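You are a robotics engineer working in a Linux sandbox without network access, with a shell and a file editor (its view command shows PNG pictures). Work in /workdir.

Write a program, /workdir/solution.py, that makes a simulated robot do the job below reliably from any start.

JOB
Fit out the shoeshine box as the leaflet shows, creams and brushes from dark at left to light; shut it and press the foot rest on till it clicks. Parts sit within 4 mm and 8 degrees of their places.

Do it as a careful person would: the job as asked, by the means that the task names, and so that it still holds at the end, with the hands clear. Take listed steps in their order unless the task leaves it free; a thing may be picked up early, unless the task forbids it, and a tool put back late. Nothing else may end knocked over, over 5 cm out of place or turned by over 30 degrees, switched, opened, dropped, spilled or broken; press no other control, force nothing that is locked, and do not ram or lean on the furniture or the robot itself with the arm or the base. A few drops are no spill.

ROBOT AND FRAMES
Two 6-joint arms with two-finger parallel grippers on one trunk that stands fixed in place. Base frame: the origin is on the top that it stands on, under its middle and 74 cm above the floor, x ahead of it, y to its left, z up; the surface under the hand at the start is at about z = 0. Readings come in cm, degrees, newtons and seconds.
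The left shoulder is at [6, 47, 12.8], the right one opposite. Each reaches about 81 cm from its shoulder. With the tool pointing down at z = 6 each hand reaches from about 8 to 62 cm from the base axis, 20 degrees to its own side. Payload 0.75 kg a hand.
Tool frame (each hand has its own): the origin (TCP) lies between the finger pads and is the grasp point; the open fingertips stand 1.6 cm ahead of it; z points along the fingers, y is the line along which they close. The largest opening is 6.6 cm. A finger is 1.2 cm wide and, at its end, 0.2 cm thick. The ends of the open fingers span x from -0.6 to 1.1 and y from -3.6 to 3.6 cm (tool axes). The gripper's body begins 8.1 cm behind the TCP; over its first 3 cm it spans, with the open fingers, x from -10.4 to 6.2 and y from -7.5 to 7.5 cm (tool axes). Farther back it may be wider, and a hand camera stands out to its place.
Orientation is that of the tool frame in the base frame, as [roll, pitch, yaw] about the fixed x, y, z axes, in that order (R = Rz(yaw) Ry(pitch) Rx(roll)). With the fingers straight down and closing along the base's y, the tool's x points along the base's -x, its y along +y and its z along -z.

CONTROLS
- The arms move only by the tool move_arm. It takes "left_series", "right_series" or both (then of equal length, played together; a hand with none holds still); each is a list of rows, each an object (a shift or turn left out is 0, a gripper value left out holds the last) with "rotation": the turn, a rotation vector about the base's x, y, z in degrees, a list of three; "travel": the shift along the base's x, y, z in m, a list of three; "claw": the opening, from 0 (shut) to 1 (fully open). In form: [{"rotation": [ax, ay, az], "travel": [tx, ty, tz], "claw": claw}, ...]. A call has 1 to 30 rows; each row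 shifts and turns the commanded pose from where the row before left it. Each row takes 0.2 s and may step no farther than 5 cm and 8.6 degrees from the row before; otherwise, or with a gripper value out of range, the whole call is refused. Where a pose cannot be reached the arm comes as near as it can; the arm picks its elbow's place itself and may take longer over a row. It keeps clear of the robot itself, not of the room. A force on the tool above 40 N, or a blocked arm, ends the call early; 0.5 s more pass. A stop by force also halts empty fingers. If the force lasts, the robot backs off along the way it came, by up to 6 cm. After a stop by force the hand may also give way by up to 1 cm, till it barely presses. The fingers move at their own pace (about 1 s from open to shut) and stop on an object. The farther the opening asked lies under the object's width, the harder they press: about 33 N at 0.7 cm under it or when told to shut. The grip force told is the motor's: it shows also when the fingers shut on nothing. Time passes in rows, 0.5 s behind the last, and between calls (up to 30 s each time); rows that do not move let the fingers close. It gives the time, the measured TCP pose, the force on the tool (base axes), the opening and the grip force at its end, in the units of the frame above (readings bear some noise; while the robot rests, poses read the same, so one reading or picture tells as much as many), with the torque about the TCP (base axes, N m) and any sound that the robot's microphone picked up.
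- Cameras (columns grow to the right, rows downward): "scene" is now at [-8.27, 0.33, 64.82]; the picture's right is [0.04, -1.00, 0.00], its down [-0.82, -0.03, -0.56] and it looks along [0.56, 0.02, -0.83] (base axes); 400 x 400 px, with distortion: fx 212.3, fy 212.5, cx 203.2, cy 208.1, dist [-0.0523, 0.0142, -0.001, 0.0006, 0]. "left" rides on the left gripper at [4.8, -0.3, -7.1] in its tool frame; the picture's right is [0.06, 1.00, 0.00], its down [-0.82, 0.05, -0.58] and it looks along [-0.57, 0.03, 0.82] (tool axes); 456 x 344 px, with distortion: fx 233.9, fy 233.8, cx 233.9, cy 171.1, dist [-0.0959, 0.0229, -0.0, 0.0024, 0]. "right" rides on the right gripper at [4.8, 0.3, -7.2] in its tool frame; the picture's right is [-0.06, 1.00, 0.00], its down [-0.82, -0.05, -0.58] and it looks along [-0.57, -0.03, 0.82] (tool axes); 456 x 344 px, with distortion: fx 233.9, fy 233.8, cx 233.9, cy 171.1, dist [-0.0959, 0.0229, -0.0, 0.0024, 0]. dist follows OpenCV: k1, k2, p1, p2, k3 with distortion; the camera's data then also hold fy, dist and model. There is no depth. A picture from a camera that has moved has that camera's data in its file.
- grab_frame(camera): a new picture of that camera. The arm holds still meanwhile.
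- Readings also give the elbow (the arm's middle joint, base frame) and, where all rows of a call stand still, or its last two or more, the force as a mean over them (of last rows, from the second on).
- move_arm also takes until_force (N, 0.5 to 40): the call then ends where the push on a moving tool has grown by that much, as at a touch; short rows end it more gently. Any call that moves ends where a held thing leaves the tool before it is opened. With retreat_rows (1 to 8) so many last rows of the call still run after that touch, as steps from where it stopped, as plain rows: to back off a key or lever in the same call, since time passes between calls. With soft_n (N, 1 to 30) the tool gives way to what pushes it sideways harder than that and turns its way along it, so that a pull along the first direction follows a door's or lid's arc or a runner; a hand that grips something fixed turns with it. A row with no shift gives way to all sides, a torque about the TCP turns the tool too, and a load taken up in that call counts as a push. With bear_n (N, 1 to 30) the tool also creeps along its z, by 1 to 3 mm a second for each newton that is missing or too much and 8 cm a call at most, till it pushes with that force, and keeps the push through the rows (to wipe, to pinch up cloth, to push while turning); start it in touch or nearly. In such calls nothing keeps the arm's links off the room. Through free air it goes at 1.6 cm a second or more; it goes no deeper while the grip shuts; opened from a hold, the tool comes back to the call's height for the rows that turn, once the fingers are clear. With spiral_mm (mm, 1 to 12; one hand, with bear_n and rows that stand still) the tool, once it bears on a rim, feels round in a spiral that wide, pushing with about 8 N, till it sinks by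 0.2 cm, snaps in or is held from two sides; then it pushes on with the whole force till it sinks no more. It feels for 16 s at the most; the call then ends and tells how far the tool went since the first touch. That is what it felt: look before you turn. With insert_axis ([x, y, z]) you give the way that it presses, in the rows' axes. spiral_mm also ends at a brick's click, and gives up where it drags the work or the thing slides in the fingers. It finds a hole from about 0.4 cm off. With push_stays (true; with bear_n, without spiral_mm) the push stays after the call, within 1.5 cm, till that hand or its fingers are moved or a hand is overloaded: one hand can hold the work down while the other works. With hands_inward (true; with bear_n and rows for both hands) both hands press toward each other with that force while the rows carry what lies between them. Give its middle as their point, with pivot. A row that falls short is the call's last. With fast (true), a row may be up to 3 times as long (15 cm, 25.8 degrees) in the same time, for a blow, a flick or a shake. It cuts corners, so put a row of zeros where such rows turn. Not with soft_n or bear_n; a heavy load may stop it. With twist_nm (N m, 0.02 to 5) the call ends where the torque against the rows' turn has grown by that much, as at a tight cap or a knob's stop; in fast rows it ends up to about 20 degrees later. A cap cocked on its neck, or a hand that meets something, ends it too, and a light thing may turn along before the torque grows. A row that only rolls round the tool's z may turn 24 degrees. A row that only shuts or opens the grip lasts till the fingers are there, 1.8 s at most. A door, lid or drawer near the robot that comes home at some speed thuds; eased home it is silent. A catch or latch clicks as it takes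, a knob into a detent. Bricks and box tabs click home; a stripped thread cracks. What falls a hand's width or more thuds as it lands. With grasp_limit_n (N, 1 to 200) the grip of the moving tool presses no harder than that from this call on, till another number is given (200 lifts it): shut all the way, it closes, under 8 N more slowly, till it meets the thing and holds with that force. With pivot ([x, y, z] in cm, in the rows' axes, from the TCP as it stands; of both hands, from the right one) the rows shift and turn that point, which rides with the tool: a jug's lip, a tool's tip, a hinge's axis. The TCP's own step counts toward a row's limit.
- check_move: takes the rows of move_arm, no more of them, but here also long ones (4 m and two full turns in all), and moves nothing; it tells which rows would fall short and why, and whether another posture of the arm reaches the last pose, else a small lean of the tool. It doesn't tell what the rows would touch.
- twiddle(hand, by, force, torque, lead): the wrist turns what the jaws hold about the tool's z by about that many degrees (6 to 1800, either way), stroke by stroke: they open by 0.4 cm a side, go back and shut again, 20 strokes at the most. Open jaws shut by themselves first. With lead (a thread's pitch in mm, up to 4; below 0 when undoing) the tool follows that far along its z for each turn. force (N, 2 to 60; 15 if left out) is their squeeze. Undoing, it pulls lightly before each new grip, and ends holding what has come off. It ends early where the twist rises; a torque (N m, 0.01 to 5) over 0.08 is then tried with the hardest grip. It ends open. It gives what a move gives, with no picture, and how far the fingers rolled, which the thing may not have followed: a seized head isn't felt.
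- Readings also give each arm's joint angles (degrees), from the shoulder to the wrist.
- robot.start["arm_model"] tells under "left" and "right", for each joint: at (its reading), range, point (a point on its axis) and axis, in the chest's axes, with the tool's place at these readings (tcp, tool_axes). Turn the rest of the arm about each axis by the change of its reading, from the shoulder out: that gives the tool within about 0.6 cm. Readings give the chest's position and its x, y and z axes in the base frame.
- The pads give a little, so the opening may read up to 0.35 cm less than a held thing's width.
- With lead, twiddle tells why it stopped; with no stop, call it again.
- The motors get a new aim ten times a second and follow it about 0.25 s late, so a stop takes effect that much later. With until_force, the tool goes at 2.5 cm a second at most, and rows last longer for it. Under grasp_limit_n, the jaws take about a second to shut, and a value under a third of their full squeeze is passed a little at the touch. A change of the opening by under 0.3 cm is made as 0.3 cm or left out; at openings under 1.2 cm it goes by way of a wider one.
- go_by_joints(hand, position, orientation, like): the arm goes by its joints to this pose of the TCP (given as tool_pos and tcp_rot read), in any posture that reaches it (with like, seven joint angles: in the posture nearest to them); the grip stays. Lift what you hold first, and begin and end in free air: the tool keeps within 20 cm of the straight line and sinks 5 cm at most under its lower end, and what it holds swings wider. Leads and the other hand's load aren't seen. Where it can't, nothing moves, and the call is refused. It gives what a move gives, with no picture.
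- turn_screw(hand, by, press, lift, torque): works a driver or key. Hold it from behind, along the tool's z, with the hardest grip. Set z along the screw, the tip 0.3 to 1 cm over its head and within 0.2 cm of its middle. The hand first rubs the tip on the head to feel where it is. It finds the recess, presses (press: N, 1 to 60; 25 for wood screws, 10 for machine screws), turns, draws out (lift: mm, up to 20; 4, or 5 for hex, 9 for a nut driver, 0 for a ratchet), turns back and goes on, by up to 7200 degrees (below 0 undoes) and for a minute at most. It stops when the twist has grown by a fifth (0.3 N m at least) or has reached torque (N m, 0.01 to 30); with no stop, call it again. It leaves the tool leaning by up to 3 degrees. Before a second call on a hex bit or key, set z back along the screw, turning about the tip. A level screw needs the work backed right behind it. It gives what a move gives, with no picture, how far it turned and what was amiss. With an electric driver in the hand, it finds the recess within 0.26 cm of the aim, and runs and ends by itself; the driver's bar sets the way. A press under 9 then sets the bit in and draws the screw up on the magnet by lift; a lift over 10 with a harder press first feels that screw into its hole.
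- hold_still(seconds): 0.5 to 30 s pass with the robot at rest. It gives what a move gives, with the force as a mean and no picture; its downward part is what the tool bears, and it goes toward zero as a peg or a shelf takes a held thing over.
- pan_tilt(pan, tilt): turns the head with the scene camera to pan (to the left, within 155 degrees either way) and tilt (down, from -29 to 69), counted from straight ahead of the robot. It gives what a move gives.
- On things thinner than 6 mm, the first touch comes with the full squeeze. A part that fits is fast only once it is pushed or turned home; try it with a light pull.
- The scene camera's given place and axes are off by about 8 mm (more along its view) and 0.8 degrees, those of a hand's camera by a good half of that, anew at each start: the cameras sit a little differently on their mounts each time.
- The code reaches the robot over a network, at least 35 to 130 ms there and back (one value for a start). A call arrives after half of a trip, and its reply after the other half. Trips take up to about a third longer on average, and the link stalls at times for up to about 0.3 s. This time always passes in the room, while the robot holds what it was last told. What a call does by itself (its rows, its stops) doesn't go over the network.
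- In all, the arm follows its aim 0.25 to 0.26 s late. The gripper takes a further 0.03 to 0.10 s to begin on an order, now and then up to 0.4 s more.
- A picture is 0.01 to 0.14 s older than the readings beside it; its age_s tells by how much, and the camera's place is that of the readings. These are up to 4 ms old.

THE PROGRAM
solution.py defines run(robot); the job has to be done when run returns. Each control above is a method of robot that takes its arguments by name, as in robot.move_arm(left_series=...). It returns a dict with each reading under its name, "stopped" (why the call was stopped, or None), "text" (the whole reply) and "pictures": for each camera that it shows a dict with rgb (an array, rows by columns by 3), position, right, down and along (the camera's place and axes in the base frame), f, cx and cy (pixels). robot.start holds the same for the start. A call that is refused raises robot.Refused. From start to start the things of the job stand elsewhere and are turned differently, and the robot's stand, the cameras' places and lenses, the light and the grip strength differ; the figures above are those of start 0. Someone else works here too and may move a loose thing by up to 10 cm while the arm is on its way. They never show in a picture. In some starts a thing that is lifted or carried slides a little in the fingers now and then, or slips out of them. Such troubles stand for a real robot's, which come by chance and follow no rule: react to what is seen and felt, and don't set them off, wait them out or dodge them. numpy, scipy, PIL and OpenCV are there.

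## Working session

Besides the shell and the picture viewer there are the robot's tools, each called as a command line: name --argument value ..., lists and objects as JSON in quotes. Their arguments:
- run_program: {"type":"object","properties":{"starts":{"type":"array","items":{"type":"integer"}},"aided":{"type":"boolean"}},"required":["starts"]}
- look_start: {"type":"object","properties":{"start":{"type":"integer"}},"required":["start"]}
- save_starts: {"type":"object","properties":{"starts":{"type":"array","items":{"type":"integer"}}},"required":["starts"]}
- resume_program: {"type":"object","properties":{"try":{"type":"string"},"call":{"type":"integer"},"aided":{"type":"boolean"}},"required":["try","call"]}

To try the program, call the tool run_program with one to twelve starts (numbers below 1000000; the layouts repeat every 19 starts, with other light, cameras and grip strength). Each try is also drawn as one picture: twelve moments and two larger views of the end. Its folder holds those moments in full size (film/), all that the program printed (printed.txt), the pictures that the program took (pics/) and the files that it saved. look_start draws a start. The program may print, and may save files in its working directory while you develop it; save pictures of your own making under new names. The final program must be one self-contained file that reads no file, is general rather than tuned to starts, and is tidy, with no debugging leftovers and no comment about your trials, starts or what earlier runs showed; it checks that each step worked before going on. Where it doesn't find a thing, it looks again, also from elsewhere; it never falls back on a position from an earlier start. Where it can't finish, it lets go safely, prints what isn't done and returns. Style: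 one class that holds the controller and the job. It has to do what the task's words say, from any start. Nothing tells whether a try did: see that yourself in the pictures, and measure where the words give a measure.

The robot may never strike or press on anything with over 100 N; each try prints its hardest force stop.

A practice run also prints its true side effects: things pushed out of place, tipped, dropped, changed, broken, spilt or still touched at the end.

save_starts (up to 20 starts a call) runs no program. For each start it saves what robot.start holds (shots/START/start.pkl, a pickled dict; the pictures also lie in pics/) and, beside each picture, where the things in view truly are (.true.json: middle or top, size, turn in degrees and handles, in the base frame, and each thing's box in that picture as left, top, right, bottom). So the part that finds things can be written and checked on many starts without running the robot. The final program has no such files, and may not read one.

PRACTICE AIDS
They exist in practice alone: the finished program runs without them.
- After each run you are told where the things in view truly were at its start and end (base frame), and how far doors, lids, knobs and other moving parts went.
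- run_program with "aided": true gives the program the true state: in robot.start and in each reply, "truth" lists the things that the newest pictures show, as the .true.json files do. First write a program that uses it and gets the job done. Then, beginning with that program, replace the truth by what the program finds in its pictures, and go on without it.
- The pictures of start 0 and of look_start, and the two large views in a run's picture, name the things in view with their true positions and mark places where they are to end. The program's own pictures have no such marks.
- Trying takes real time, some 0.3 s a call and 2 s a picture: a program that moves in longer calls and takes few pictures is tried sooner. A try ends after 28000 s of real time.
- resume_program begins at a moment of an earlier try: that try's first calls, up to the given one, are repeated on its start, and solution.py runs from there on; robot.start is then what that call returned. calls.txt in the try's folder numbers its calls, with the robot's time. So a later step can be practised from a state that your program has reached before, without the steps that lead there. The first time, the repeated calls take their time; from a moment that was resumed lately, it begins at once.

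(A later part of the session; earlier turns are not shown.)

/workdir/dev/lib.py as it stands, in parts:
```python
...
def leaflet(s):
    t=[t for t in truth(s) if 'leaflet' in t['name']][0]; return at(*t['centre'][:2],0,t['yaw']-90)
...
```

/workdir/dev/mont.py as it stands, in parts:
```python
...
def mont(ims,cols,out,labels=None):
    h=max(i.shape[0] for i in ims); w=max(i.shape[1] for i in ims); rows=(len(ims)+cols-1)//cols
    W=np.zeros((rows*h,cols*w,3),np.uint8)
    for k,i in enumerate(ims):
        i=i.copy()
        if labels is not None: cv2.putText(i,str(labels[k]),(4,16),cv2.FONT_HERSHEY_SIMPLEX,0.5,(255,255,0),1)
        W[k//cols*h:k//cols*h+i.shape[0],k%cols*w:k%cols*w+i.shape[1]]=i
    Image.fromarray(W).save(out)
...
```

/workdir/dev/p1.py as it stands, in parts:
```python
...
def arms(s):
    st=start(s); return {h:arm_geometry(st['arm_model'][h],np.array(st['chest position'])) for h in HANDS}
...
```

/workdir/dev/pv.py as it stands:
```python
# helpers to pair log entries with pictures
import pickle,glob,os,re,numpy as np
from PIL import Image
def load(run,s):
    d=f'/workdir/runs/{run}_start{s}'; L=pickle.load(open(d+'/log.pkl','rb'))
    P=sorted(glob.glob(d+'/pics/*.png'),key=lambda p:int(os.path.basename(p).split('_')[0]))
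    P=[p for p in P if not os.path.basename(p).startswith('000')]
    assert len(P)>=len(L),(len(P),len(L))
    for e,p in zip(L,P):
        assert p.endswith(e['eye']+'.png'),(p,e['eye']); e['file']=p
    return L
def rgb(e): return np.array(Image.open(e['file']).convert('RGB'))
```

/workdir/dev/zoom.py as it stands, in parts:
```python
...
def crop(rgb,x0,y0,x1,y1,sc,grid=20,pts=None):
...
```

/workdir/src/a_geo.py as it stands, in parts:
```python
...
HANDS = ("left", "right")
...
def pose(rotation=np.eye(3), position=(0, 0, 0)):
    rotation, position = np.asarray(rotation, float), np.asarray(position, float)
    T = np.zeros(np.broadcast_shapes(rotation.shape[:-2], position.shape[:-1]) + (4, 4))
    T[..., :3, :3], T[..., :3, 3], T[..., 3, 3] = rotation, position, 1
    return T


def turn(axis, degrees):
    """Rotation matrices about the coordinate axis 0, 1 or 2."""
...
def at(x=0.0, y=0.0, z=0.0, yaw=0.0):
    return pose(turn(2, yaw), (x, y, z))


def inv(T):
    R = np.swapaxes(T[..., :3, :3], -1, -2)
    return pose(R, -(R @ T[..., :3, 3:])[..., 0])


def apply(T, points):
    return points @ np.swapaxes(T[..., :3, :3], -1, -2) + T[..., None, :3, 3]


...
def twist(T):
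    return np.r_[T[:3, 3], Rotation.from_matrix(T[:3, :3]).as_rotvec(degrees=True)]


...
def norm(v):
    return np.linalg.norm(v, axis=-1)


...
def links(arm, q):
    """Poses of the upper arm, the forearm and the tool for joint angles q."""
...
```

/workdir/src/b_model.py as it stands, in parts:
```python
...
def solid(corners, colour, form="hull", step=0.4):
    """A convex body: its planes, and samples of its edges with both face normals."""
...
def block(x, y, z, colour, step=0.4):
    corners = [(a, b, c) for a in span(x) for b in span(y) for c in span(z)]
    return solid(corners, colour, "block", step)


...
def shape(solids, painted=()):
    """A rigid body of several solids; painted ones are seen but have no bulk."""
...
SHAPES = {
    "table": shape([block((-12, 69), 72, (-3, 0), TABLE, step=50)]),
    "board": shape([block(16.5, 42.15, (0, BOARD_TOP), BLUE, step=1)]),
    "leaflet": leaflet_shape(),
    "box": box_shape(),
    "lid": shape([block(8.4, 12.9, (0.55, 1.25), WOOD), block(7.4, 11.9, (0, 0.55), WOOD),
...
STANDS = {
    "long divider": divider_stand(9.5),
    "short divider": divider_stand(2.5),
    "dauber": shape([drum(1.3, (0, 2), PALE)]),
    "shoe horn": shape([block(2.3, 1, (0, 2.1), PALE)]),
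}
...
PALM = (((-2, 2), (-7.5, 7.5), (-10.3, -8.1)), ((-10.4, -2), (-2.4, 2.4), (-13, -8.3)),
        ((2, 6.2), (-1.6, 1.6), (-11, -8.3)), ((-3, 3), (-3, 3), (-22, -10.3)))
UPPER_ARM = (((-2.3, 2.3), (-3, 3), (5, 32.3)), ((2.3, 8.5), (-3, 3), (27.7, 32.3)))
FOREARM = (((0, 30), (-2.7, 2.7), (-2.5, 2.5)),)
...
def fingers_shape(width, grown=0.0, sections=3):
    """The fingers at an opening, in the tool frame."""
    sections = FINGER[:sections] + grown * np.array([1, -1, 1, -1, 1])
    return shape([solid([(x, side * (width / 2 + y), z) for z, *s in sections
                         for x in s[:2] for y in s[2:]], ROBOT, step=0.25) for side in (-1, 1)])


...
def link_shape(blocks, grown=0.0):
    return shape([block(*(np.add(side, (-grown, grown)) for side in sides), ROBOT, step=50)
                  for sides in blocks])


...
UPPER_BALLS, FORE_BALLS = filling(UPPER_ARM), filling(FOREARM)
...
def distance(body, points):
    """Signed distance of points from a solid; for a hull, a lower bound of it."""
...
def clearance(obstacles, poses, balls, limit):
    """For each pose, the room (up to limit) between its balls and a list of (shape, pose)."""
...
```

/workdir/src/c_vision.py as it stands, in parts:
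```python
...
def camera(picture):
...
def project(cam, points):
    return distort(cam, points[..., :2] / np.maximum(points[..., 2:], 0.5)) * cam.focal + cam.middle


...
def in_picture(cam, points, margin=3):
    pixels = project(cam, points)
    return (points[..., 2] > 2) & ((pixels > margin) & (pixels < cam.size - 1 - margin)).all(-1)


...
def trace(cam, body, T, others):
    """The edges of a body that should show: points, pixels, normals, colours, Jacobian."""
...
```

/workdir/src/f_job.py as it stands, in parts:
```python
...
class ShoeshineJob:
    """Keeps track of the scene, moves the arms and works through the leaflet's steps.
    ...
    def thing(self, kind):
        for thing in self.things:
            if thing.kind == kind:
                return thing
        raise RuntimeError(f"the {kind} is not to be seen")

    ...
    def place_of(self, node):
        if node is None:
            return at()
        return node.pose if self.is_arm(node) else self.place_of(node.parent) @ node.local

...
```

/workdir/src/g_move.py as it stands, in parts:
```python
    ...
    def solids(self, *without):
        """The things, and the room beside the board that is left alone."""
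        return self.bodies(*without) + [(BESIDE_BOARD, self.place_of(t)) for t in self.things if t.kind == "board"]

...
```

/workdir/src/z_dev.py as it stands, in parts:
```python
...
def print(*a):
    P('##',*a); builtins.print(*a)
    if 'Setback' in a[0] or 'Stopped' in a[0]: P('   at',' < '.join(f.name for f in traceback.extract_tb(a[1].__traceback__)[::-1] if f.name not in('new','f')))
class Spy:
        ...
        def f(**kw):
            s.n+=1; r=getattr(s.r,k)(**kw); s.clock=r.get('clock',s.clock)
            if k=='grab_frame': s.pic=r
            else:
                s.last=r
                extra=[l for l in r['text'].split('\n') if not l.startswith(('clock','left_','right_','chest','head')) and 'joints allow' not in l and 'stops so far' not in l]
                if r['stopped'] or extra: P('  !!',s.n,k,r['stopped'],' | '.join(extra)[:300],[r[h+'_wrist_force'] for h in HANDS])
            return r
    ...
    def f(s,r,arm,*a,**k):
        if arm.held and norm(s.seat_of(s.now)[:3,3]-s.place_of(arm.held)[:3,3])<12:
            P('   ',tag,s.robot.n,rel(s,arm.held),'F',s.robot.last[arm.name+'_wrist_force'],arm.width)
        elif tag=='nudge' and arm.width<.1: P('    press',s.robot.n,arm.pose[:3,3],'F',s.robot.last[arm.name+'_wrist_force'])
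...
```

```bash
cd /workdir && cat > dev/rp.py <<'E'
exec(open('/workdir/dev/lib.py').read())
from pv import load,rgb
ALL={**SHAPES,**{'+'+k:v for k,v in STANDS.items()}}
def unname(n): return STANDS[n[1:]] if n[0]=='+' else shape(SHAPES[n[1:]].solids+STANDS[n[1:]].solids) if n[0]=='*' else SHAPES[n]
def restore(run,s,n):
    job=ShoeshineJob.__new__(ShoeshineJob); job.__dict__=pickle.load(open(f'/workdir/runs/{run}_start{s}/ckpt{n}.pkl','rb'))
    for t in job.nodes:
        if hasattr(t,'body'): t.body=unname(t.body)
    return job
def moves(run,s): return pickle.load(open(f'/workdir/runs/{run}_start{s}/moves.pkl','rb'))
def entry(run,s,n,_c={}):
    if (run,s) not in _c: _c[run,s]=load(run,s)
    return min(_c[run,s],key=lambda e:abs(e['n']-n))
def entry_cam(e): return camera({**e['pic'],'rgb':rgb(e)})
def entry_items(e,without=()):
    W=inv(e['C']); items=[(unname(b),T) for i,(k,b,T,f) in enumerate(e['things']) if i not in without]
    for n,(q,w,P,F,U,*_) in zip(HANDS,e['arms']):
        g=.06 if n==e['eye'] else .25
        b=[(fingers_shape(round(w,1),g),P),(link_shape(PALM,3*g),P),(link_shape(FOREARM,6*g),F),(link_shape(UPPER_ARM,6*g),U)]
        items+=b[:1] if n==e['eye'] else b
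    return [(b,W@T) for b,T in items]
def overlay(e,kinds,box=None,sc=2,gamma=1.0):
    cam=entry_cam(e); pts=[]
    for i,(k,b,T,q) in enumerate(e['things']):
        if k in kinds: pts.append((trace(cam,unname(b),inv(e['C'])@T,entry_items(e,[i])).pixel,(0,255,0)))
    im=(255*(rgb(e)/255.)**gamma).astype(np.uint8)
    return crop(im,*(box or (0,0,im.shape[1],im.shape[0])),sc,0,pts)
E
head -c 600 runs/017_start14/calls.txt; sed -n '355,360p' runs/017_start14/calls.txt | cut -c1-300; cat dev/zoom.py dev/mont.py; cat > dev/t1.py <<'E'
exec(open('rp.py').read())
for s,ns in ((14,[357,358,359,363,364,367,370]),(15,[142,145,229,232,264,267]),(16,[222,273])):
    M=moves('017',s); job=restore('017',s,sorted(int(f.split('ckpt')[1][:-4]) for f in glob.glob(f'../runs/017_start{s}/ckpt*'))[1])
    L=job.place_of(job.thing('leaflet')); print(s,twist(L))
    for m in M:
        if any(n-3<=m[0]<=n+1 for n in ns):
            arm=job.arms[HANDS.index(m[1])]; U,F,T=links(arm,m[3][None])
            print(' ',m[0],m[1],m[3].round(),'room U %.1f F %.1f'%(clearance([(SHAPES['leaflet'],L)],U,UPPER_BALLS,9)[0],clearance([(SHAPES['leaflet'],L)],F,FORE_BALLS,9)[0]),'lead',m[7].round(1)[:3])
E
cd dev && python3 t1.py
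```

```text
1 2.0 s move_arm
2 5.4 s move_arm
3 6.3 s go_by_joints
4 8.7 s move_arm
5 12.2 s move_arm
6 13.0 s go_by_joints
7 14.2 s pan_tilt
8 14.4 s grab_frame
9 19.4 s move_arm
10 19.5 s grab_frame
11 25.7 s move_arm
12 28.9 s move_arm
13 29.0 s grab_frame
14 33.5 s move_arm
15 37.1 s move_arm
16 37.2 s grab_frame
17 40.7 s move_arm
18 40.8 s grab_frame
19 44.2 s move_arm
20 44.3 s grab_frame
21 48.0 s move_arm
22 48.1 s grab_frame
23 52.2 s move_arm
24 52.3 s grab_frame
25 56.0 s move_arm
26 56.1 s grab_frame
27 59.6 s move_arm
28 59.8 s grab_frame
29 65.2 s move_arm
30 65.3 s grab_frame
31 70.6 s mov355 675.4 s move_arm
356 675.5 s grab_frame
357 679.9 s move_arm
358 680.8 s go_by_joints
359 686.0 s move_arm
360 686.2 s grab_frame
import sys,pickle,numpy as np,cv2
from PIL import Image
from mont import bright,mont
def crop(rgb,x0,y0,x1,y1,sc,grid=20,pts=None):
    im=cv2.resize(bright(rgb)[y0:y1,x0:x1],None,fx=sc,fy=sc,interpolation=cv2.INTER_CUBIC)
    if grid:
        for x in range((x0+grid-1)//grid*grid,x1,grid):
            X=int((x-x0+.5)*sc); cv2.line(im,(X,0),(X,8),(0,255,0)); cv2.putText(im,str(x),(X-10,20),0,0.35,(0,255,0))
        for y in range((y0+grid-1)//grid*grid,y1,grid):
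            Y=int((y-y0+.5)*sc); cv2.line(im,(0,Y),(8,Y),(0,255,0)); cv2.putText(im,str(y),(10,Y+4),0,0.35,(0,255,0))
    for uv,col in pts or []:
        for u,v in uv: cv2.circle(im,(int(((u-x0+.5)*sc-.5)*16),int(((v-y0+.5)*sc-.5)*16)),14,col,-1,cv2.LINE_AA,4)
    return im
import sys,pickle,numpy as np,cv2
from PIL import Image
def mont(ims,cols,out,labels=None):
    h=max(i.shape[0] for i in ims); w=max(i.shape[1] for i in ims); rows=(len(ims)+cols-1)//cols
    W=np.zeros((rows*h,cols*w,3),np.uint8)
    for k,i in enumerate(ims):
        i=i.copy()
        if labels is not None: cv2.putText(i,str(labels[k]),(4,16),cv2.FONT_HERSHEY_SIMPLEX,0.5,(255,255,0),1)
        W[k//cols*h:k//cols*h+i.shape[0],k%cols*w:k%cols*w+i.shape[1]]=i
    Image.fromarray(W).save(out)
def bright(im,g=0.7): return (255*np.clip(im/np.percentile(im,99),0,1)**g).astype(np.uint8)
if __name__=='__main__':
    L=pickle.load(open(sys.argv[1],'rb')); sc=float(sys.argv[2]); cols=int(sys.argv[3]); idx=[int(a) for a in sys.argv[4:]]
    mont([cv2.resize(bright(L[i][2]['pictures'][L[i][1]]['rgb']),None,fx=sc,fy=sc,interpolation=cv2.INTER_CUBIC) for i in idx],cols,'/workdir/pics/m.png',idx)
14 [20.14  2.35  0.   -0.03  0.01 -3.8 ]
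  355 left [-38.  -5. 136.  59.  26. -88.] room U 9.0 F 8.1 lead [-0.1 -0.4 -0.7]
  359 left [ -1.  -4.  72.  17.  84. -57.] room U 9.0 F 9.0 lead [ 0.3 -0.7 -0.6]
  363 left [-56.  53.  32.  35.  71. -59.] room U 0.9 F 2.6 lead [-0.1 -0.8 -0.7]
  364 right [ 18.  58.  44.  76.  87. 100.] room U 9.0 F 9.0 lead [ 0.1 -1.1 -1.9]
  367 left [-56.  52.  38.  35.  67. -62.] room U 1.0 F 2.6 lead [-0.3 -0.1 -0.7]
  370 left [-57.  52.  39.  36.  66. -63.] room U 0.9 F 2.5 lead [-0.2  0.1  0.1]
15 [21.41 -7.04  0.    0.   -0.03  2.9 ]
  139 right [48. 49. 35. 17. 57. 77.] room U 2.4 F 5.1 lead [-0.3 -1.5  0. ]
  142 right [53. 48. 43. 30. 42. 95.] room U 1.8 F 3.5 lead [ 0.8 -0.7 -0.3]
  145 right [ 31.  18.  71.   3.  88. -10.] room U 9.0 F 9.0 lead [ 0.  -0.9 -1. ]
  226 right [48. 48. 35. 16. 57. 78.] room U 2.6 F 5.1 lead [-0.2 -1.1 -1. ]
  229 right [53. 49. 39. 29. 44. 96.] room U 1.8 F 3.6 lead [ 1.5 -0.6  0.4]
  232 right [ 17.   9.  92.  22.  72. -33.] room U 9.0 F 9.0 lead [-0.4 -0.8 -0.9]
  261 right [49. 41. 54. 19. 40. 93.] room U 3.7 F 5.0 lead [ 0.1 -2.1 -0. ]
  264 right [53. 48. 41. 30. 44. 96.] room U 1.7 F 3.3 lead [ 0.8 -0.7 -0.1]
  267 right [27. 18. 72.  9. 86.  5.] room U 9.0 F 9.0 lead [-0.1 -1.2 -0.6]
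16 [20.8   1.97 -0.01 -0.   -0.01 -2.25]
  220 left [-36.  -5. 136.  55.  27. -87.] room U 9.0 F 9.0 lead [ 0.3 -0.5 -0.4]
  222 left [-54.  56.  25.  31.  76. -60.] room U 1.2 F 3.0 lead [-0.2 -2.1  1.3]
  223 right [ 22.  27.  82.  52.  66. -60.] room U 9.0 F 9.0 lead [ 0.2 -1.1 -0.7]
  270 left [-54.  57.  25.  25.  76. -58.] room U 1.2 F 2.9 lead [ 0.2 -1.7  0.1]
  273 left [-53.  59.  23.  23.  77. -56.] room U 1.3 F 3.1 lead [ 0.  -2.6  1.1]
```

```bash
cd /workdir/dev && cat > t1.py <<'E'
exec(open('rp.py').read())
def pts(L):
    s=SHAPES['leaflet'].solids[0]; 
    p=apply(pose(turn(1,-28),(8.7,0,.2)),np.array([(0,y,z) for y in np.linspace(-21,21,85) for z in np.linspace(0,29.7,60)]))
    return p,apply(L,p)
for s,ns in ((14,[363,367,370]),(15,[139,142,226,229,264]),(16,[222,270,273])):
    M=moves('017',s); job=restore('017',s,sorted(int(f.split('ckpt')[1][:-4]) for f in glob.glob(f'../runs/017_start{s}/ckpt*'))[1])
    tr=[t for t in entry('017',s,8)['truth'] if 'leaflet' in t['name']][0]; L=at(*tr['centre'][:2],0,tr['yaw']-90); print(s,twist(L),tr['size'])
    loc,P=pts(L)
    for m in M:
        if m[0] in ns:
            arm=job.arms[HANDS.index(m[1])]; U,F,T=links(arm,m[3])
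            Q=apply(inv(U),P); d=np.min([distance(b,Q) for b in link_shape(UPPER_ARM).solids],0); k=d.argmin()
            print(' ',m[0],m[1],m[3].round(1),'d %.1f'%d[k],'in arm',Q[k],'in leaflet',loc[k])
E
python3 t1.py
```

```text
  File "/workdir/dev/t1.py", line 8, in <module>
    tr=[t for t in entry('017',s,8)['truth'] if 'leaflet' in t['name']][0]; L=at(*tr['centre'][:2],0,tr['yaw']-90); print(s,twist(L),tr['size'])
       ~~~~~~~~~~~~~~~~~~~~~~~~~~~~~~~~~~~~~~~~~~~~~~~~~~~~~~~~~~~~~~~~^^^
IndexError: list index out of range
```

```bash
cd /workdir/dev && cat > t2.py <<'E'
exec(open('rp.py').read())
L=load('017',14)
print([(e['n'],e['eye']) for e in L if 355<e['n']<380])
e=entry('017',14,368); print(e['eye'])
ims=[]
for n in (368,369):
    e=entry('017',14,n); cam=entry_cam(e); it=entry_items(e); W=inv(e['C'])
    U=e['arms'][0][4]; b=shape([block(*s,ROBOT,step=1) for s in UPPER_ARM])
    p=apply(W@U,b.samples[:,0]); px=project(cam,p[in_picture(cam,p)])
    ims.append(crop(rgb(e),0,0,456,344,1.5 and 2,0,[(px,(0,255,0))]))
mont(ims[:1],1,'../pics/m.png')
E
python3 t2.py; ls ../runs/017_start14/film | head -20
```

```text
[(356, 'left'), (360, 'scene'), (362, 'scene'), (365, 'right'), (366, 'left'), (368, 'right'), (369, 'left'), (373, 'right'), (374, 'left'), (379, 'right')]
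right
00_0s.png
01_48s.png
02_114s.png
03_182s.png
04_287s.png
05_436s.png
06_668s.png
07_738s.png
08_909s.png
09_990s.png
10_1137s.png
11_1141s.png
```

```bash
cd /workdir/dev && sed -i "s/tr=\[t for t in entry('017',s,8)\['truth'\] if 'leaflet' in t\['name'\]\]\[0\]; L=.*/L=leaflet(s); print(s,twist(L))/" t1.py && python3 t1.py; python3 - <<'E'
import pickle
L=pickle.load(open('/workdir/runs/017_start14/log.pkl','rb'))
print(L[0]['truth'] and [t['name'] for t in L[0]['truth']], L[5]['truth'] and L[5]['truth'][:1])
E
```

```text
14 [20.3  1.9  0.   0.   0.  -4. ]
  363 left [-56.3  53.1  31.6  34.6  70.5 -59. ] d 0.2 in arm [ 7.57 -3.15 27.65] in leaflet [-3.59 21.   23.31]
  367 left [-56.4  51.7  38.1  35.5  66.9 -61.8] d 0.3 in arm [ 8.28 -3.07 27.45] in leaflet [-3.59 21.   23.31]
  370 left [-56.7  51.5  38.8  36.   66.2 -62.8] d 0.2 in arm [ 7.91 -3.16 27.61] in leaflet [-3.83 21.   23.76]
15 [21.6 -6.9  0.   0.   0.   3. ]
  139 right [48.  49.3 35.3 16.5 56.6 77.2] d 1.9 in arm [ 3.82  4.09 25.32] in leaflet [ -5.24 -21.    26.42]
  142 right [53.  47.6 42.9 30.2 42.4 94.9] d 1.2 in arm [ 6.04  3.81 26.81] in leaflet [ -5.24 -18.5   26.42]
  226 right [48.2 48.4 34.7 16.3 57.  77.9] d 2.2 in arm [ 4.21  4.   25.27] in leaflet [ -5.24 -21.    26.42]
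  229 right [52.5 49.  39.3 29.1 44.  96.2] d 1.3 in arm [ 5.81  3.83 26.74] in leaflet [ -5.01 -18.5   25.98]
  264 right [53.4 48.1 40.5 29.7 43.7 95.5] d 1.0 in arm [ 5.82  3.64 26.88] in leaflet [ -5.24 -18.5   26.42]
16 [20.3  1.3  0.   0.   0.  -4. ]
  222 left [-54.2  56.   25.4  31.1  75.6 -59.9] d 0.5 in arm [ 8.64 -3.53 27.65] in leaflet [-2.41 21.   21.09]
  270 left [-53.9  57.   25.3  24.8  76.2 -57.6] d 0.5 in arm [ 8.62 -3.49 27.66] in leaflet [-2.17 21.   20.65]
  273 left [-53.   58.6  22.9  22.9  77.3 -56. ] d 0.6 in arm [ 8.74 -3.57 27.64] in leaflet [-1.7  21.   19.76]
['long divider', 'short divider', 'short divider', 'short divider', 'black shoe cream', 'brown shoe cream', 'white shoe cream', 'black shine brush', 'cream shine brush', 'round dauber', 'round dauber', 'shoe horn', 'shoeshine lid', 'foot rest', 'yellow t-shirt'] [{'name': 'long divider', 'centre': [63.0, -1.0, 2.9], 'size': [23.8, 2.0, 4.0], 'yaw': 90.0, 'tilt': 0, 'foot_top_z': [0.9, 4.9]}]
```

View /workdir/runs/017_start14/film/06_668s.png

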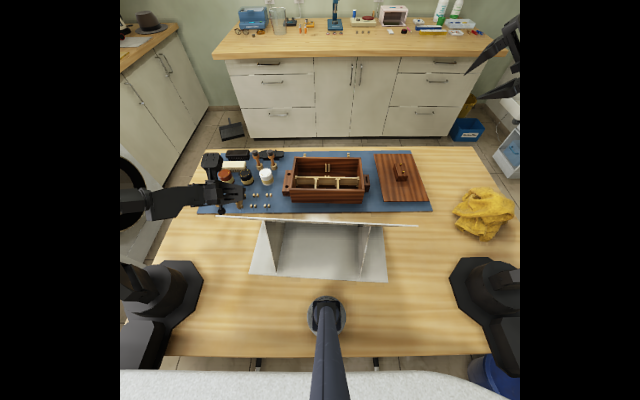

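```bash
cd /workdir/dev && cat > t1.py <<'E'
exec(open('rp.py').read())
import re
p=apply(pose(turn(1,-28),(8.7,0,.2)),np.array([(0,y,z) for y in np.linspace(-21,21,85) for z in np.linspace(0,29.7,60) if z>29.6 or abs(y)>20.9]))
hull=solid(link_shape(UPPER_ARM).corners,ROBOT)
for s in range(11,17):
    M=moves('017',s); job=restore('017',s,sorted(int(f.split('ckpt')[1][:-4]) for f in glob.glob(f'../runs/017_start{s}/ckpt*'))[1])
    L=leaflet(s); P=apply(L,p); txt=open(f'../runs/017_start{s}/dev.txt').read()
    hit={int(a):b for a,b in re.findall(r'!! (\d+) .*leant on something, up to (\d+)',txt)}
    print(s,hit)
    for m in M:
        arm=job.arms[HANDS.index(m[1])]; U,F,T=links(arm,m[3])
        Q=apply(inv(U),P); d=np.min([distance(b,Q) for b in link_shape(UPPER_ARM).solids],0); h=distance(hull,Q); k=h.argmin()
        df=distance(link_shape(FOREARM).solids[0],apply(inv(F),P)).min()
        if min(d.min(),h.min(),df)<1.3 and (s<15 or m[0]<280): print(' ',m[0],m[1],m[3][:3].round(1),'L %.1f hull %.1f fore %.1f'%(d.min(),h.min(),df),Q[k],hit.get(m[0],''))
E
python3 t1.py | cut -c1-120 | head -90
```

```text
11 {}
12 {}
  220 left [-56.6  34.7  59.7] L 4.1 hull -0.2 fore 5.7 [ 6.38 -2.79 21.01] 
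  226 left [-56.6  36.1  64. ] L 3.6 hull -0.4 fore 5.3 [ 6.22 -2.57 20.87] 
  229 left [-56.5  36.1  65.1] L 3.6 hull -0.4 fore 5.3 [ 6.21 -2.59 20.87] 
  244 left [-56.4  35.1  59.3] L 3.9 hull -0.2 fore 5.6 [ 6.24 -2.83 21.04] 
  426 left [-45.6  41.8  39. ] L 3.1 hull 1.2 fore 8.4 [ 7.24 -4.23 18.8 ] 
13 {}
  57 left [-34.2  44.5  41. ] L 1.8 hull 0.8 fore 10.6 [ 6.27 -3.81 17.8 ] 
  62 left [-34.1  45.8  42.3] L 1.7 hull 0.7 fore 10.5 [ 6.32 -3.72 17.77] 
  63 left [-34.1  46.3  45.8] L 1.7 hull 0.7 fore 10.4 [ 6.16 -3.73 17.83] 
  64 left [-36.1  35.4  65.8] L 2.5 hull 1.0 fore 8.6 [ 6.57 -4.   18.13] 
  67 left [-36.2  35.5  65.7] L 2.5 hull 1.0 fore 8.6 [ 6.57 -3.98 18.14] 
  79 left [-37.2  37.4  60.6] L 1.9 hull 0.6 fore 8.6 [ 6.44 -3.58 18.15] 
  82 left [-37.   37.6  61. ] L 1.9 hull 0.6 fore 8.6 [ 6.35 -3.64 18.17] 
  90 left [-37.5  37.3  61.8] L 1.8 hull 0.6 fore 8.5 [ 6.48 -3.49 18.16] 
  93 left [-37.4  37.9  60.2] L 1.7 hull 0.5 fore 8.6 [ 6.28 -3.51 18.23] 
  105 left [-39.4  40.6  54.3] L 0.9 hull -0.1 fore 8.4 [ 5.52 -2.95 18.57] 
  108 left [-39.4  40.6  54.7] L 0.9 hull -0.1 fore 8.4 [ 5.5  -2.94 18.58] 
  122 left [-41.2  44.   41.8] L 0.2 hull -0.7 fore 8.7 [ 4.91 -2.3  18.73] 
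  124 left [-39.2  37.6  46.6] L 1.5 hull 0.1 fore 8.6 [ 6.03 -3.13 18.49] 
  128 left [-42.6  31.3  66.9] L 3.5 hull 0.0 fore 7.7 [ 6.23 -2.92 19.21] 
  132 left [-41.6  29.4  72.3] L 4.1 hull 0.3 fore 8.1 [ 6.43 -3.34 19.26] 
  133 left [-41.6  29.7  76. ] L 4.0 hull 0.3 fore 8.0 [ 6.32 -3.34 19.3 ] 
  134 left [-38.   36.2  65. ] L 2.0 hull 0.5 fore 8.3 [ 6.43 -3.48 18.29] 
  137 left [-37.8  37.   64.3] L 1.9 hull 0.5 fore 8.3 [ 6.17 -3.53 18.37] 
  149 left [-37.9  35.4  61.2] L 2.3 hull 0.6 fore 8.4 [ 6.25 -3.64 18.45] 
  162 left [-38.   27.1  66.2] L 4.8 hull 1.3 fore 8.9 [ 6.97 -4.26 18.89] 
  274 left [-61.9  28.9  81.5] L 4.5 hull 0.6 fore 4.8 [ 6.79  2.1  19.31] 
  397 left [-40.7  30.1  49.1] L 3.9 hull 0.4 fore 8.5 [ 6.53 -3.42 19.03] 
  399 left [-41.   31.3  51.6] L 3.5 hull 0.3 fore 8.3 [ 6.13 -3.33 19.17] 
  401 left [-41.7  34.   52.1] L 2.6 hull -0.0 fore 7.9 [ 6.06 -2.87 18.94] 
  428 left [-32.9  48.7  46.3] L 1.8 hull 0.9 fore 10.5 [ 6.3  -3.86 17.73] 
  475 left [-40.8  26.5  56.9] L 5.1 hull 1.2 fore 8.9 [ 7.34 -3.55 18.9 ] 
  477 left [-41.5  27.7  59.8] L 4.7 hull 0.8 fore 8.6 [ 6.98 -3.37 19.07] 
  479 left [-41.9  30.4  59.7] L 3.8 hull 0.2 fore 8.1 [ 6.09 -3.25 19.39] 
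  527 left [-39.1  31.3  61.7] L 3.5 hull 0.7 fore 8.4 [ 6.43 -3.71 18.83] 
  532 left [-38.5  32.1  70.1] L 3.3 hull 0.7 fore 8.2 [ 6.55 -3.75 18.62] 
  535 left [-38.5  33.6  72.1] L 2.8 hull 0.6 fore 8.1 [ 6.44 -3.62 18.53] 
  540 left [-38.2  31.5  63. ] L 3.4 hull 0.8 fore 8.4 [ 6.72 -3.81 18.54] 
  588 left [-38.9  26.   82.4] L 5.2 hull 1.3 fore 8.9 [ 7.41 -4.04 18.77] 
14 {357: '47'}
  363 left [-56.3  53.1  31.6] L 0.2 hull -0.0 fore 1.2 [ 8.01 -2.96 27.5 ] 
  367 left [-56.4  51.7  38.1] L 0.3 hull 0.1 fore 1.0 [ 8.28 -3.07 27.45] 
  370 left [-56.7  51.5  38.8] L 0.2 hull -0.0 fore 0.9 [ 8.35 -2.97 27.44] 
  378 left [-56.2  55.8  28.3] L -0.0 hull -0.4 fore 1.3 [ 7.64 -2.6  27.57] 
  523 left [-61.6  43.4  39. ] L 1.0 hull 1.0 fore 1.6 [ 9.47 -2.06 27.75] 
15 {142: '14', 145: '14', 229: '21', 232: '21', 264: '14', 267: '14'}
  139 right [48.  49.3 35.3] L 1.9 hull -0.1 fore 4.5 [ 7.39  2.75 24.01] 
  142 right [53.  47.6 42.9] L 1.2 hull -1.3 fore 2.3 [ 6.04  1.65 24.83] 14
  152 right [62.3 42.5 56.5] L 1.0 hull -0.7 fore 1.2 [ 7.02 -1.39 24.92] 
  159 right [48.1 50.6 31.1] L 1.4 hull -0.3 fore 4.7 [ 6.85  2.73 24.17] 
  162 right [56.1 41.3 58.1] L 1.6 hull -0.1 fore 2.3 [ 7.56  0.99 24.78] 
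  175 right [56.2 39.9 56.9] L 2.2 hull 0.5 fore 2.9 [ 8.17  0.95 24.59] 
  179 right [56.4 43.2 53.7] L 0.8 hull -1.0 fore 1.7 [ 6.76  0.9  25.01] 
  189 right [62.2 42.7 55.9] L 1.0 hull -0.8 fore 1.2 [ 6.96 -1.34 24.94] 
  201 right [56.1 43.2 53.7] L 0.8 hull -1.0 fore 1.7 [ 6.74  1.01 25.02] 
  206 right [52.1 38.8 43.1] L 2.8 hull 0.9 fore 3.7 [ 8.55  2.53 24.35] 
  212 right [62.2 42.8 55.4] L 0.9 hull -0.8 fore 1.2 [ 6.9  -1.35 24.95] 
  226 right [48.2 48.4 34.7] L 2.2 hull -0.2 fore 4.4 [ 7.31  2.83 24.08] 
  229 right [52.5 49.  39.3] L 1.3 hull -1.3 fore 2.8 [ 5.87  1.66 24.78] 21
  234 right [49.3 38.  44.1] L 3.5 hull 1.2 fore 4.3 [ 8.79  3.6  24.13] 
  240 right [62.5 42.3 56. ] L 1.2 hull -0.6 fore 1.3 [ 7.14 -1.47 24.88] 
  254 right [48.2 42.7 51.1] L 3.0 hull 0.5 fore 3.5 [ 7.97  3.54 24.08] 
  261 right [48.9 41.3 53.5] L 3.0 hull 0.6 fore 3.5 [ 7.78  3.6  24.35] 
  264 right [53.4 48.1 40.5] L 1.0 hull -1.5 fore 2.3 [ 5.83  1.5  24.89] 14
  274 right [62.5 42.8 55.2] L 1.0 hull -0.8 fore 1.2 [ 6.93 -1.45 24.94] 
16 {222: '10', 273: '4'}
  222 left [-54.2  56.   25.4] L 0.5 hull 0.5 fore 1.5 [ 8.64 -3.53 27.65] 10
  226 left [-54.3  51.9  36.5] L 1.2 hull 1.0 fore 1.9 [ 9.28 -4.01 27.43] 
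  229 left [-54.5  51.7  37.3] L 1.2 hull 1.0 fore 1.9 [ 9.41 -3.94 27.4 ] 
  246 left [-54.5  52.6  37.7] L 1.1 hull 0.9 fore 1.7 [ 8.97 -3.93 27.54] 
  249 left [-54.5  52.7  34.6] L 1.0 hull 0.9 fore 1.7 [ 8.94 -3.93 27.55] 
  270 left [-53.9  57.   25.3] L 0.5 hull 0.5 fore 1.5 [ 8.62 -3.49 27.66] 
  273 left [-53.   58.6  22.9] L 0.6 hull 0.6 fore 1.7 [ 8.74 -3.57 27.64] 4
```

```bash
cd /workdir/dev && cat > t2.py <<'E'
exec(open('rp.py').read())
ims=[];ns=(477,478,483,484,488,490)
for n in ns:
    e=entry('017',11,n); ims.append(overlay(e,['black brush'],sc=1))
    print(n,[ (t['centre'],t['yaw'],t['tilt']) for t in e['truth'] if 'black shine' in t['name']])
mont(ims,3,'../pics/m.png',ns)
E
python3 t2.py
```

```text
477 [([50.8, -7.0, 6.1], -90.0, 7)]
478 [([50.8, -7.0, 6.0], -90.0, 7)]
483 [([50.9, -7.1, 3.4], -91.0, 0)]
484 [([50.9, -7.1, 3.4], -91.0, 0)]
488 [([50.9, -7.1, 3.4], -91.0, 0)]
490 [([50.9, -7.1, 3.4], -91.0, 0)]
```

View /workdir/pics/m.png

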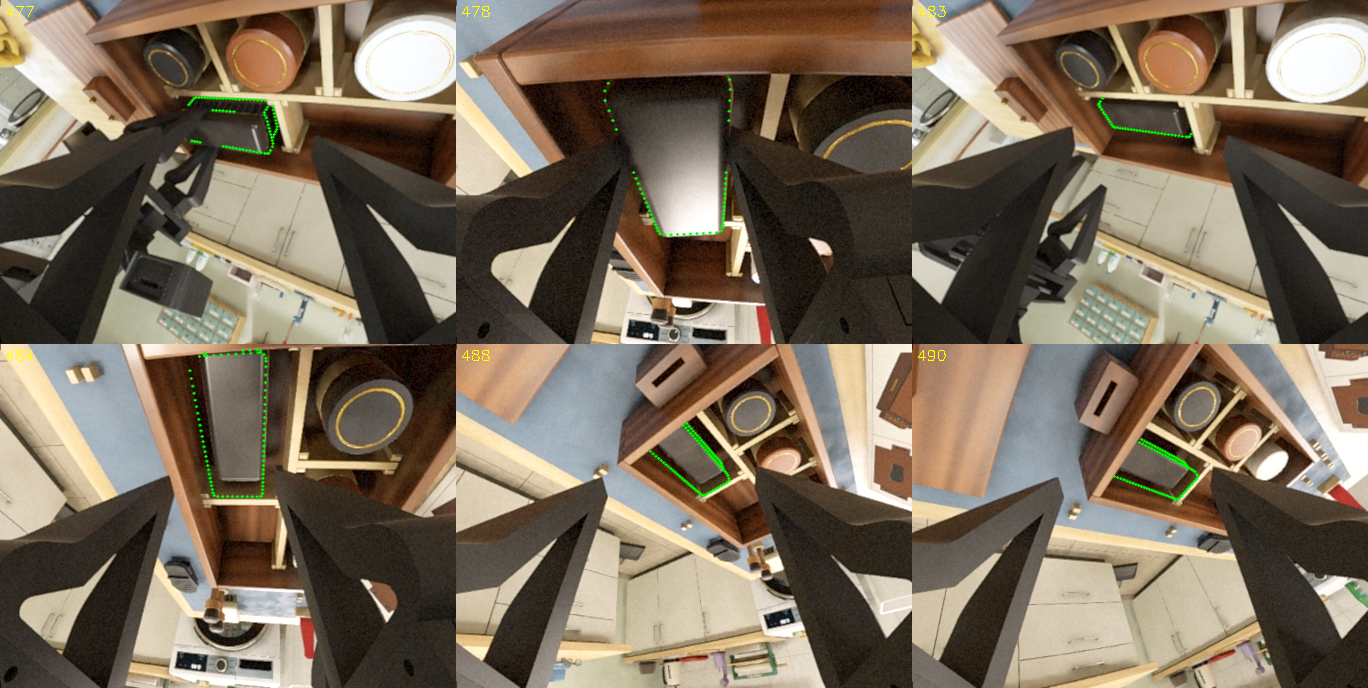

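```bash
cd /workdir/dev && cat >> rp.py <<'E'
NAMES={'black brush':'black shine brush','cream brush':'cream shine brush','black cream':'black shoe cream','brown cream':'brown shoe cream','white cream':'white shoe cream','long divider':'long divider','lid':'shoeshine lid','foot rest':'foot rest','shoe horn':'shoe horn','dauber':'round dauber','short divider':'short divider'}
def true_boxes(L):
    """true box pose per entry (carried on from the last sight)"""
    B=at(47,-.5,.9); out=[]
    for e in L:
        T={t['name']:t for t in e['truth'] or []}
        if 'shoeshine box' in T: t=T['shoeshine box']; B=at(*t['centre'][:2],.9,t['yaw']-90)@at(0,-.3)
        elif 'long divider' in T and abs(T['long divider']['centre'][2]-3.7)<.05: t=T['long divider']; B=at(*t['centre'][:2],.9,t['yaw']-90)
        out.append(B)
    return out
def est(e,kind): return [(i,T,q) for i,(k,b,T,q) in enumerate(e['things']) if k==kind]
E
cat > t3.py <<'E'
exec(open('rp.py').read())
run=sys.argv[1]
for s in sys.argv[3:]:
    L=load(run,s); B=true_boxes(L); kind,step=sys.argv[2].split(':'); print('start',s)
    for e,b in zip(L,B):
        if e['step']!=int(step) or not est(e,kind): continue
        tr=[t for t in e['truth'] or [] if t['name']==NAMES[kind]]
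        if not tr: continue
        for i,T,q in est(e,kind):
            c=apply(inv(est(e,'box')[0][1])@T,SHAPES[kind].centre)[0]; ct=min((apply(inv(b),np.array(t['centre']))[0] for t in tr),key=lambda p:norm(p-c))
            if norm(c[:2])<20 and (q is not None): print(' ',e['n'],e['eye'][0],'q%.2f'%q,ct,'err',c-ct)
E
python3 t3.py 017 'black brush:7' 11 13 14 | awk 'NR<70'
```

```text
start 11
  397 l q0.63 [-6.1  6.5 17.5] err [ 0.05  0.1  -0.43]
  400 r q0.62 [-6.2  6.5 17.3] err [ 0.17  0.27 -0.16]
  402 r q0.50 [-6.2  6.5 17.3] err [ 0.19  0.32 -0.24]
  408 l q0.54 [-6.1  6.6 17.3] err [ 0.15  0.08 -0.46]
  412 r q0.50 [-0.2 -8.7 16.9] err [0.14 0.39 0.06]
  415 l q0.51 [-0.2 -8.7 16.8] err [ 0.23  0.37 -0.03]
  417 l q0.71 [-0.2 -8.7 16.8] err [ 0.16 -0.13 -0.07]
  422 r q0.56 [-0.3 -8.7 16.7] err [ 0.88  0.06 -0.29]
  425 l q0.72 [-6.6 -7.3 14.8] err [ 0.11 -0.33  0.51]
  428 r q0.44 [-6.7 -7.3 14.9] err [ 0.15 -0.31  0.48]
  430 r q0.70 [-6.8 -7.3 15. ] err [ 0.03  0.76 -0.22]
  436 l q0.71 [-6.7 -7.4 15.1] err [-0.22 -0.11 -0.04]
  439 r q0.58 [-6.2  0.  15.5] err [ 0.11  0.24 -0.3 ]
  442 l q0.59 [-6.2  0.  15.5] err [0.25 1.12 0.99]
  444 l q0.00 [-6.2  0.1 15.5] err [0.27 1.06 1.03]
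  452 r q0.50 [-6.1  0.2 15.5] err [ 0.09  0.25 -0.27]
  455 l q0.00 [-5.5 -1.  14.6] err [ 0.18  0.09 -0.34]
  458 r q0.54 [-5.6 -1.  14.6] err [ 0.19 -0.26 -0.28]
  460 r q0.50 [-5.6 -1.  14.6] err [ 0.15 -0.34 -0.29]
  465 l q0.44 [-5.7 -1.  14.5] err [ 0.07 -0.34 -0.31]
  470 l q0.43 [ 3.6 -5.8 11.7] err [ 0.12 -0.29 -0.11]
  471 r q0.49 [ 3.6 -5.8 11.7] err [ 0.13  0.26 -0.36]
  474 l q0.00 [ 3.7 -6.4  7.6] err [-0.06  0.31 -0.36]
  475 r q0.43 [ 3.7 -6.4  7.6] err [ 0.05  0.28 -0.34]
  477 l q0.45 [ 3.8 -6.5  5.2] err [-0.01  0.34 -0.32]
  478 r q0.39 [ 3.8 -6.5  5.1] err [ 0.04  0.31 -0.37]
  483 l q0.00 [ 3.9 -6.6  2.5] err [0.13 0.38 0.  ]
  484 r q0.45 [ 3.9 -6.6  2.5] err [0.2  0.42 1.43]
  488 r q0.41 [ 3.9 -6.6  2.5] err [0.17 0.46 1.51]
  490 r q0.39 [ 3.9 -6.6  2.5] err [0.15 0.51 1.43]
  492 s q0.43 [ 3.9 -6.5  2.5] err [0.12 0.48 1.06]
  493 s q0.57 [ 3.9 -6.5  2.5] err [0.08 0.55 0.63]
  494 s q0.54 [ 3.9 -6.5  2.5] err [0.06 0.61 0.37]
  495 s q0.47 [ 3.9 -6.5  2.5] err [0.04 0.66 0.22]
  496 s q0.48 [ 3.9 -6.5  2.5] err [0.04 0.72 0.13]
  497 s q0.48 [ 3.9 -6.5  2.5] err [0.03 0.77 0.09]
  498 s q0.49 [ 3.9 -6.5  2.5] err [0.03 0.81 0.07]
  499 s q0.48 [ 3.9 -6.5  2.5] err [0.02 0.85 0.06]
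start 13
  557 l q0.65 [-6.19  6.91 17.2 ] err [ 0.02 -0.11 -0.06]
  561 r q0.85 [-6.19  6.91 17.  ] err [-0.05 -0.11 -0.05]
  563 r q0.95 [-6.19  6.91 16.9 ] err [-0.07 -0.12  0.02]
  569 l q0.50 [-6.18  7.01 16.9 ] err [ 0.14 -0.14 -0.39]
  574 r q0.68 [-6.28  7.01 21.6 ] err [ 0.13 -0.04  0.07]
  585 r q0.73 [-6.38  7.01 21.4 ] err [ 0.34 -0.05  0.17]
  589 l q0.55 [-6.21  0.01 14.8 ] err [-0.1  -0.12 -0.43]
  593 r q0.69 [-6.21 -0.09 14.8 ] err [-0.05  0.13 -0.44]
  595 r q0.76 [-6.21 -0.09 14.8 ] err [-0.04  0.1  -0.49]
  600 l q0.43 [-6.31 -0.09 14.6 ] err [-0.04 -0.24 -0.41]
  605 l q0.58 [ 3.7  -5.67 11.6 ] err [ 0.12 -0.29  0.01]
  606 r q0.61 [ 3.7  -5.67 11.6 ] err [ 0.03 -0.29 -0.36]
  608 l q0.37 [ 3.69 -5.77  7.2 ] err [ 0.05 -0.21 -0.2 ]
  609 r q0.46 [ 3.69 -5.77  7.2 ] err [ 0.07 -0.19 -0.25]
  611 l q0.38 [ 3.6  -5.66  5.5 ] err [-0.06 -0.23 -0.3 ]
  612 r q0.48 [ 3.6  -5.66  5.5 ] err [-0.02 -0.24 -0.31]
  616 l q0.00 [ 3.79 -5.97  2.5 ] err [-0.08 -0.14 -0.  ]
  617 r q0.43 [ 3.79 -5.97  2.5 ] err [-0.01 -0.29 -0.94]
  623 r q0.64 [ 3.79 -5.97  2.5 ] err [-0.   -0.29 -0.84]
start 14
  524 l q0.51 [-6.68 -8.94 18.  ] err [ 0.09 -0.16 -0.2 ]
  529 l q0.77 [ 1.15  7.44 16.2 ] err [ 0.1   0.02 -0.36]
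  531 r q0.45 [ 1.16  7.24 16.2 ] err [-0.1   0.07 -0.08]
  533 r q0.46 [ 1.16  7.24 16.2 ] err [ 0.05  0.22 -0.1 ]
  538 l q0.58 [ 1.15  7.34 16.1 ] err [ 0.08 -0.07 -0.03]
  543 r q0.51 [-6.58  8.28 21.5 ] err [-0.04  0.39  0.07]
  550 r q0.53 [-5.57  7.91 20.6 ] err [-0.23  0.41 -0.03]
  553 l q0.57 [-5.67  8.01 20.5 ] err [-0.13  0.33 -0.03]
  555 l q0.61 [-5.67  8.01 20.5 ] err [-0.01  0.31  0.01]
```

```bash
cd /workdir/dev && cat > t2.py <<'E'
exec(open('rp.py').read())
ims=[];ns=(400,408,412,422,428,442,455,470)
for n in ns:
    e=entry('017',11,n); cam=entry_cam(e); i,T,q=est(e,'black brush')[0]; c=project(cam,apply(inv(e['C'])@T,SHAPES['black brush'].centre))[0]
    x,y=np.clip(c-(85,85),0,(456-170,344-170)).astype(int)
    ims.append(overlay(e,['black brush'],(x,y,x+170,y+170),sc=2))
print([t for t in entry('017',11,397)['truth'] if 'brush' in t['name']])
mont(ims,4,'../pics/m.png',ns)
E
python3 t2.py; sed -n '/^STEP 7 /,/^ put/p' ../runs/017_start11/dev.txt | grep -E '^ (plan|way|holds|put)' | cut -c1-200 | head -20
```

```text
[{'name': 'black shine brush', 'centre': [40.9, 6.0, 18.4], 'size': [10.0, 4.0, 3.4], 'yaw': -103.0, 'tilt': 53, 'foot_top_z': [13.1, 23.7]}, {'name': 'cream shine brush', 'centre': [56.0, 37.5, 2.6], 'size': [10.0, 4.0, 3.4], 'yaw': 90.0, 'tilt': 0, 'foot_top_z': [0.9, 4.3]}]
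 plan left 10.64 p[63.8 34.4  4.6] z[ 0.02 -0.64 -0.77] cam[-0.   0.8 -0.6] [  0.  55.  46. -41.  81.  96.]
 holds 392 left width 3.98 miss [-0.05  0.16 -0.12  2.84 -0.13  3.61]
 way 7.28 p[0.1 3.2 3.6] z[-0.04  0.64 -0.77] cam[ 0.1 -0.8 -0.6] -> p[ 0.  -1.8  1.7] z[0.   0.77 0.64] cam[ 0.  -0.6  0.8] at [ 42.   5.  17. -51. -15.  -3.]
 plan right 7.28 p[41.   4.8 19.3] z[-0.    0.98 -0.19] cam[-0.2  0.2  1. ] [43. 31. 84. 98. 47. 52.]
 holds 405 right width 3.9 miss [-0.04 -0.1  -0.05  0.09  0.04 -0.22]
 way 4.79 p[-0.  -1.8  2. ] z[0.01 0.74 0.68] cam[-0.  -0.7  0.7] -> p[0.  3.3 1.9] z[ 0.   -0.5   0.87] cam[ 0.  -0.9 -0.5] at [ 47.  -8.  19.  38. 104. -46.]
 plan left 4.79 p[49.7 -7.1 17. ] z[ 0.13 -0.98 -0.13] cam[-0.9 -0.2  0.3] [ -40.   45.   65. -100.   43.    1.]
 holds 419 left width 3.89 miss [-0.01  0.06 -0.03  0.02  0.25  0.38]
 way 2.00 p[-0.   2.5  2. ] z[ 0.01 -0.55  0.83] cam[-0.  -0.8 -0.6] -> p[-0.  -2.2  3.8] z[ 0.    0.17 -0.98] cam[ 0.  -1.  -0.2] at [ 41.  -6.  16.  46.  23. -27.]
 plan right 2.00 p[ 39.9 -11.2  16.4] z[-0.09  0.81 -0.58] cam[-0.6 -0.5 -0.6] [ 29.  15.  99.  62.  59. -61.]
 holds 433 right width 3.9 miss [-0.05 -0.   -0.14  0.21 -0.55  0.42]
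 way 4.50 p[-0.  -1.4  3.2] z[ 0.    0.03 -1.  ] cam[ 0. -1. -0.] -> p[0.  2.3 2.9] z[ 0.   -0.98  0.17] cam[ 0.  -0.2 -1. ] at [ 41.  -0.  15.  13.  -4. -16.]
 plan left 4.50 p[41.7  1.6 17.6] z[-0.28 -0.96 -0.03] cam[ 0.  0. -1.] [-32.  37.  83. -97.  75. 122.]
 holds 449 left width 3.9 miss [ 0.06 -0.04  0.01 -0.55  0.38 -0.01]
 way 1.79 p[0.1 3.3 4.1] z[-0.05 -1.    0.04] cam[ 0. -0. -1.] -> p[-0.  -1.   3.8] z[ 0.    0.17 -0.98] cam[ 0.  -1.  -0.2] at [42. -1. 14.  4. -9.  7.]
 plan right 1.79 p[41.8 -2.7 17.2] z[ 0.13  0.26 -0.96] cam[ 0.1 -1.  -0.2] [ 50.  33.  54.   4.  77. -48.]
 holds 462 right width 3.9 miss [-0.04 -0.02  0.1  -0.32 -0.19 -0.1 ]
 put right [ 0.    0.    0.71  0.   -6.    0.  ] p[50.8 -7.9  6.3] z[ 0.11  0.16 -0.98] cam[ 0.  -1.  -0.2] [ 40.  47.  50.   3.  73. -50.]
```

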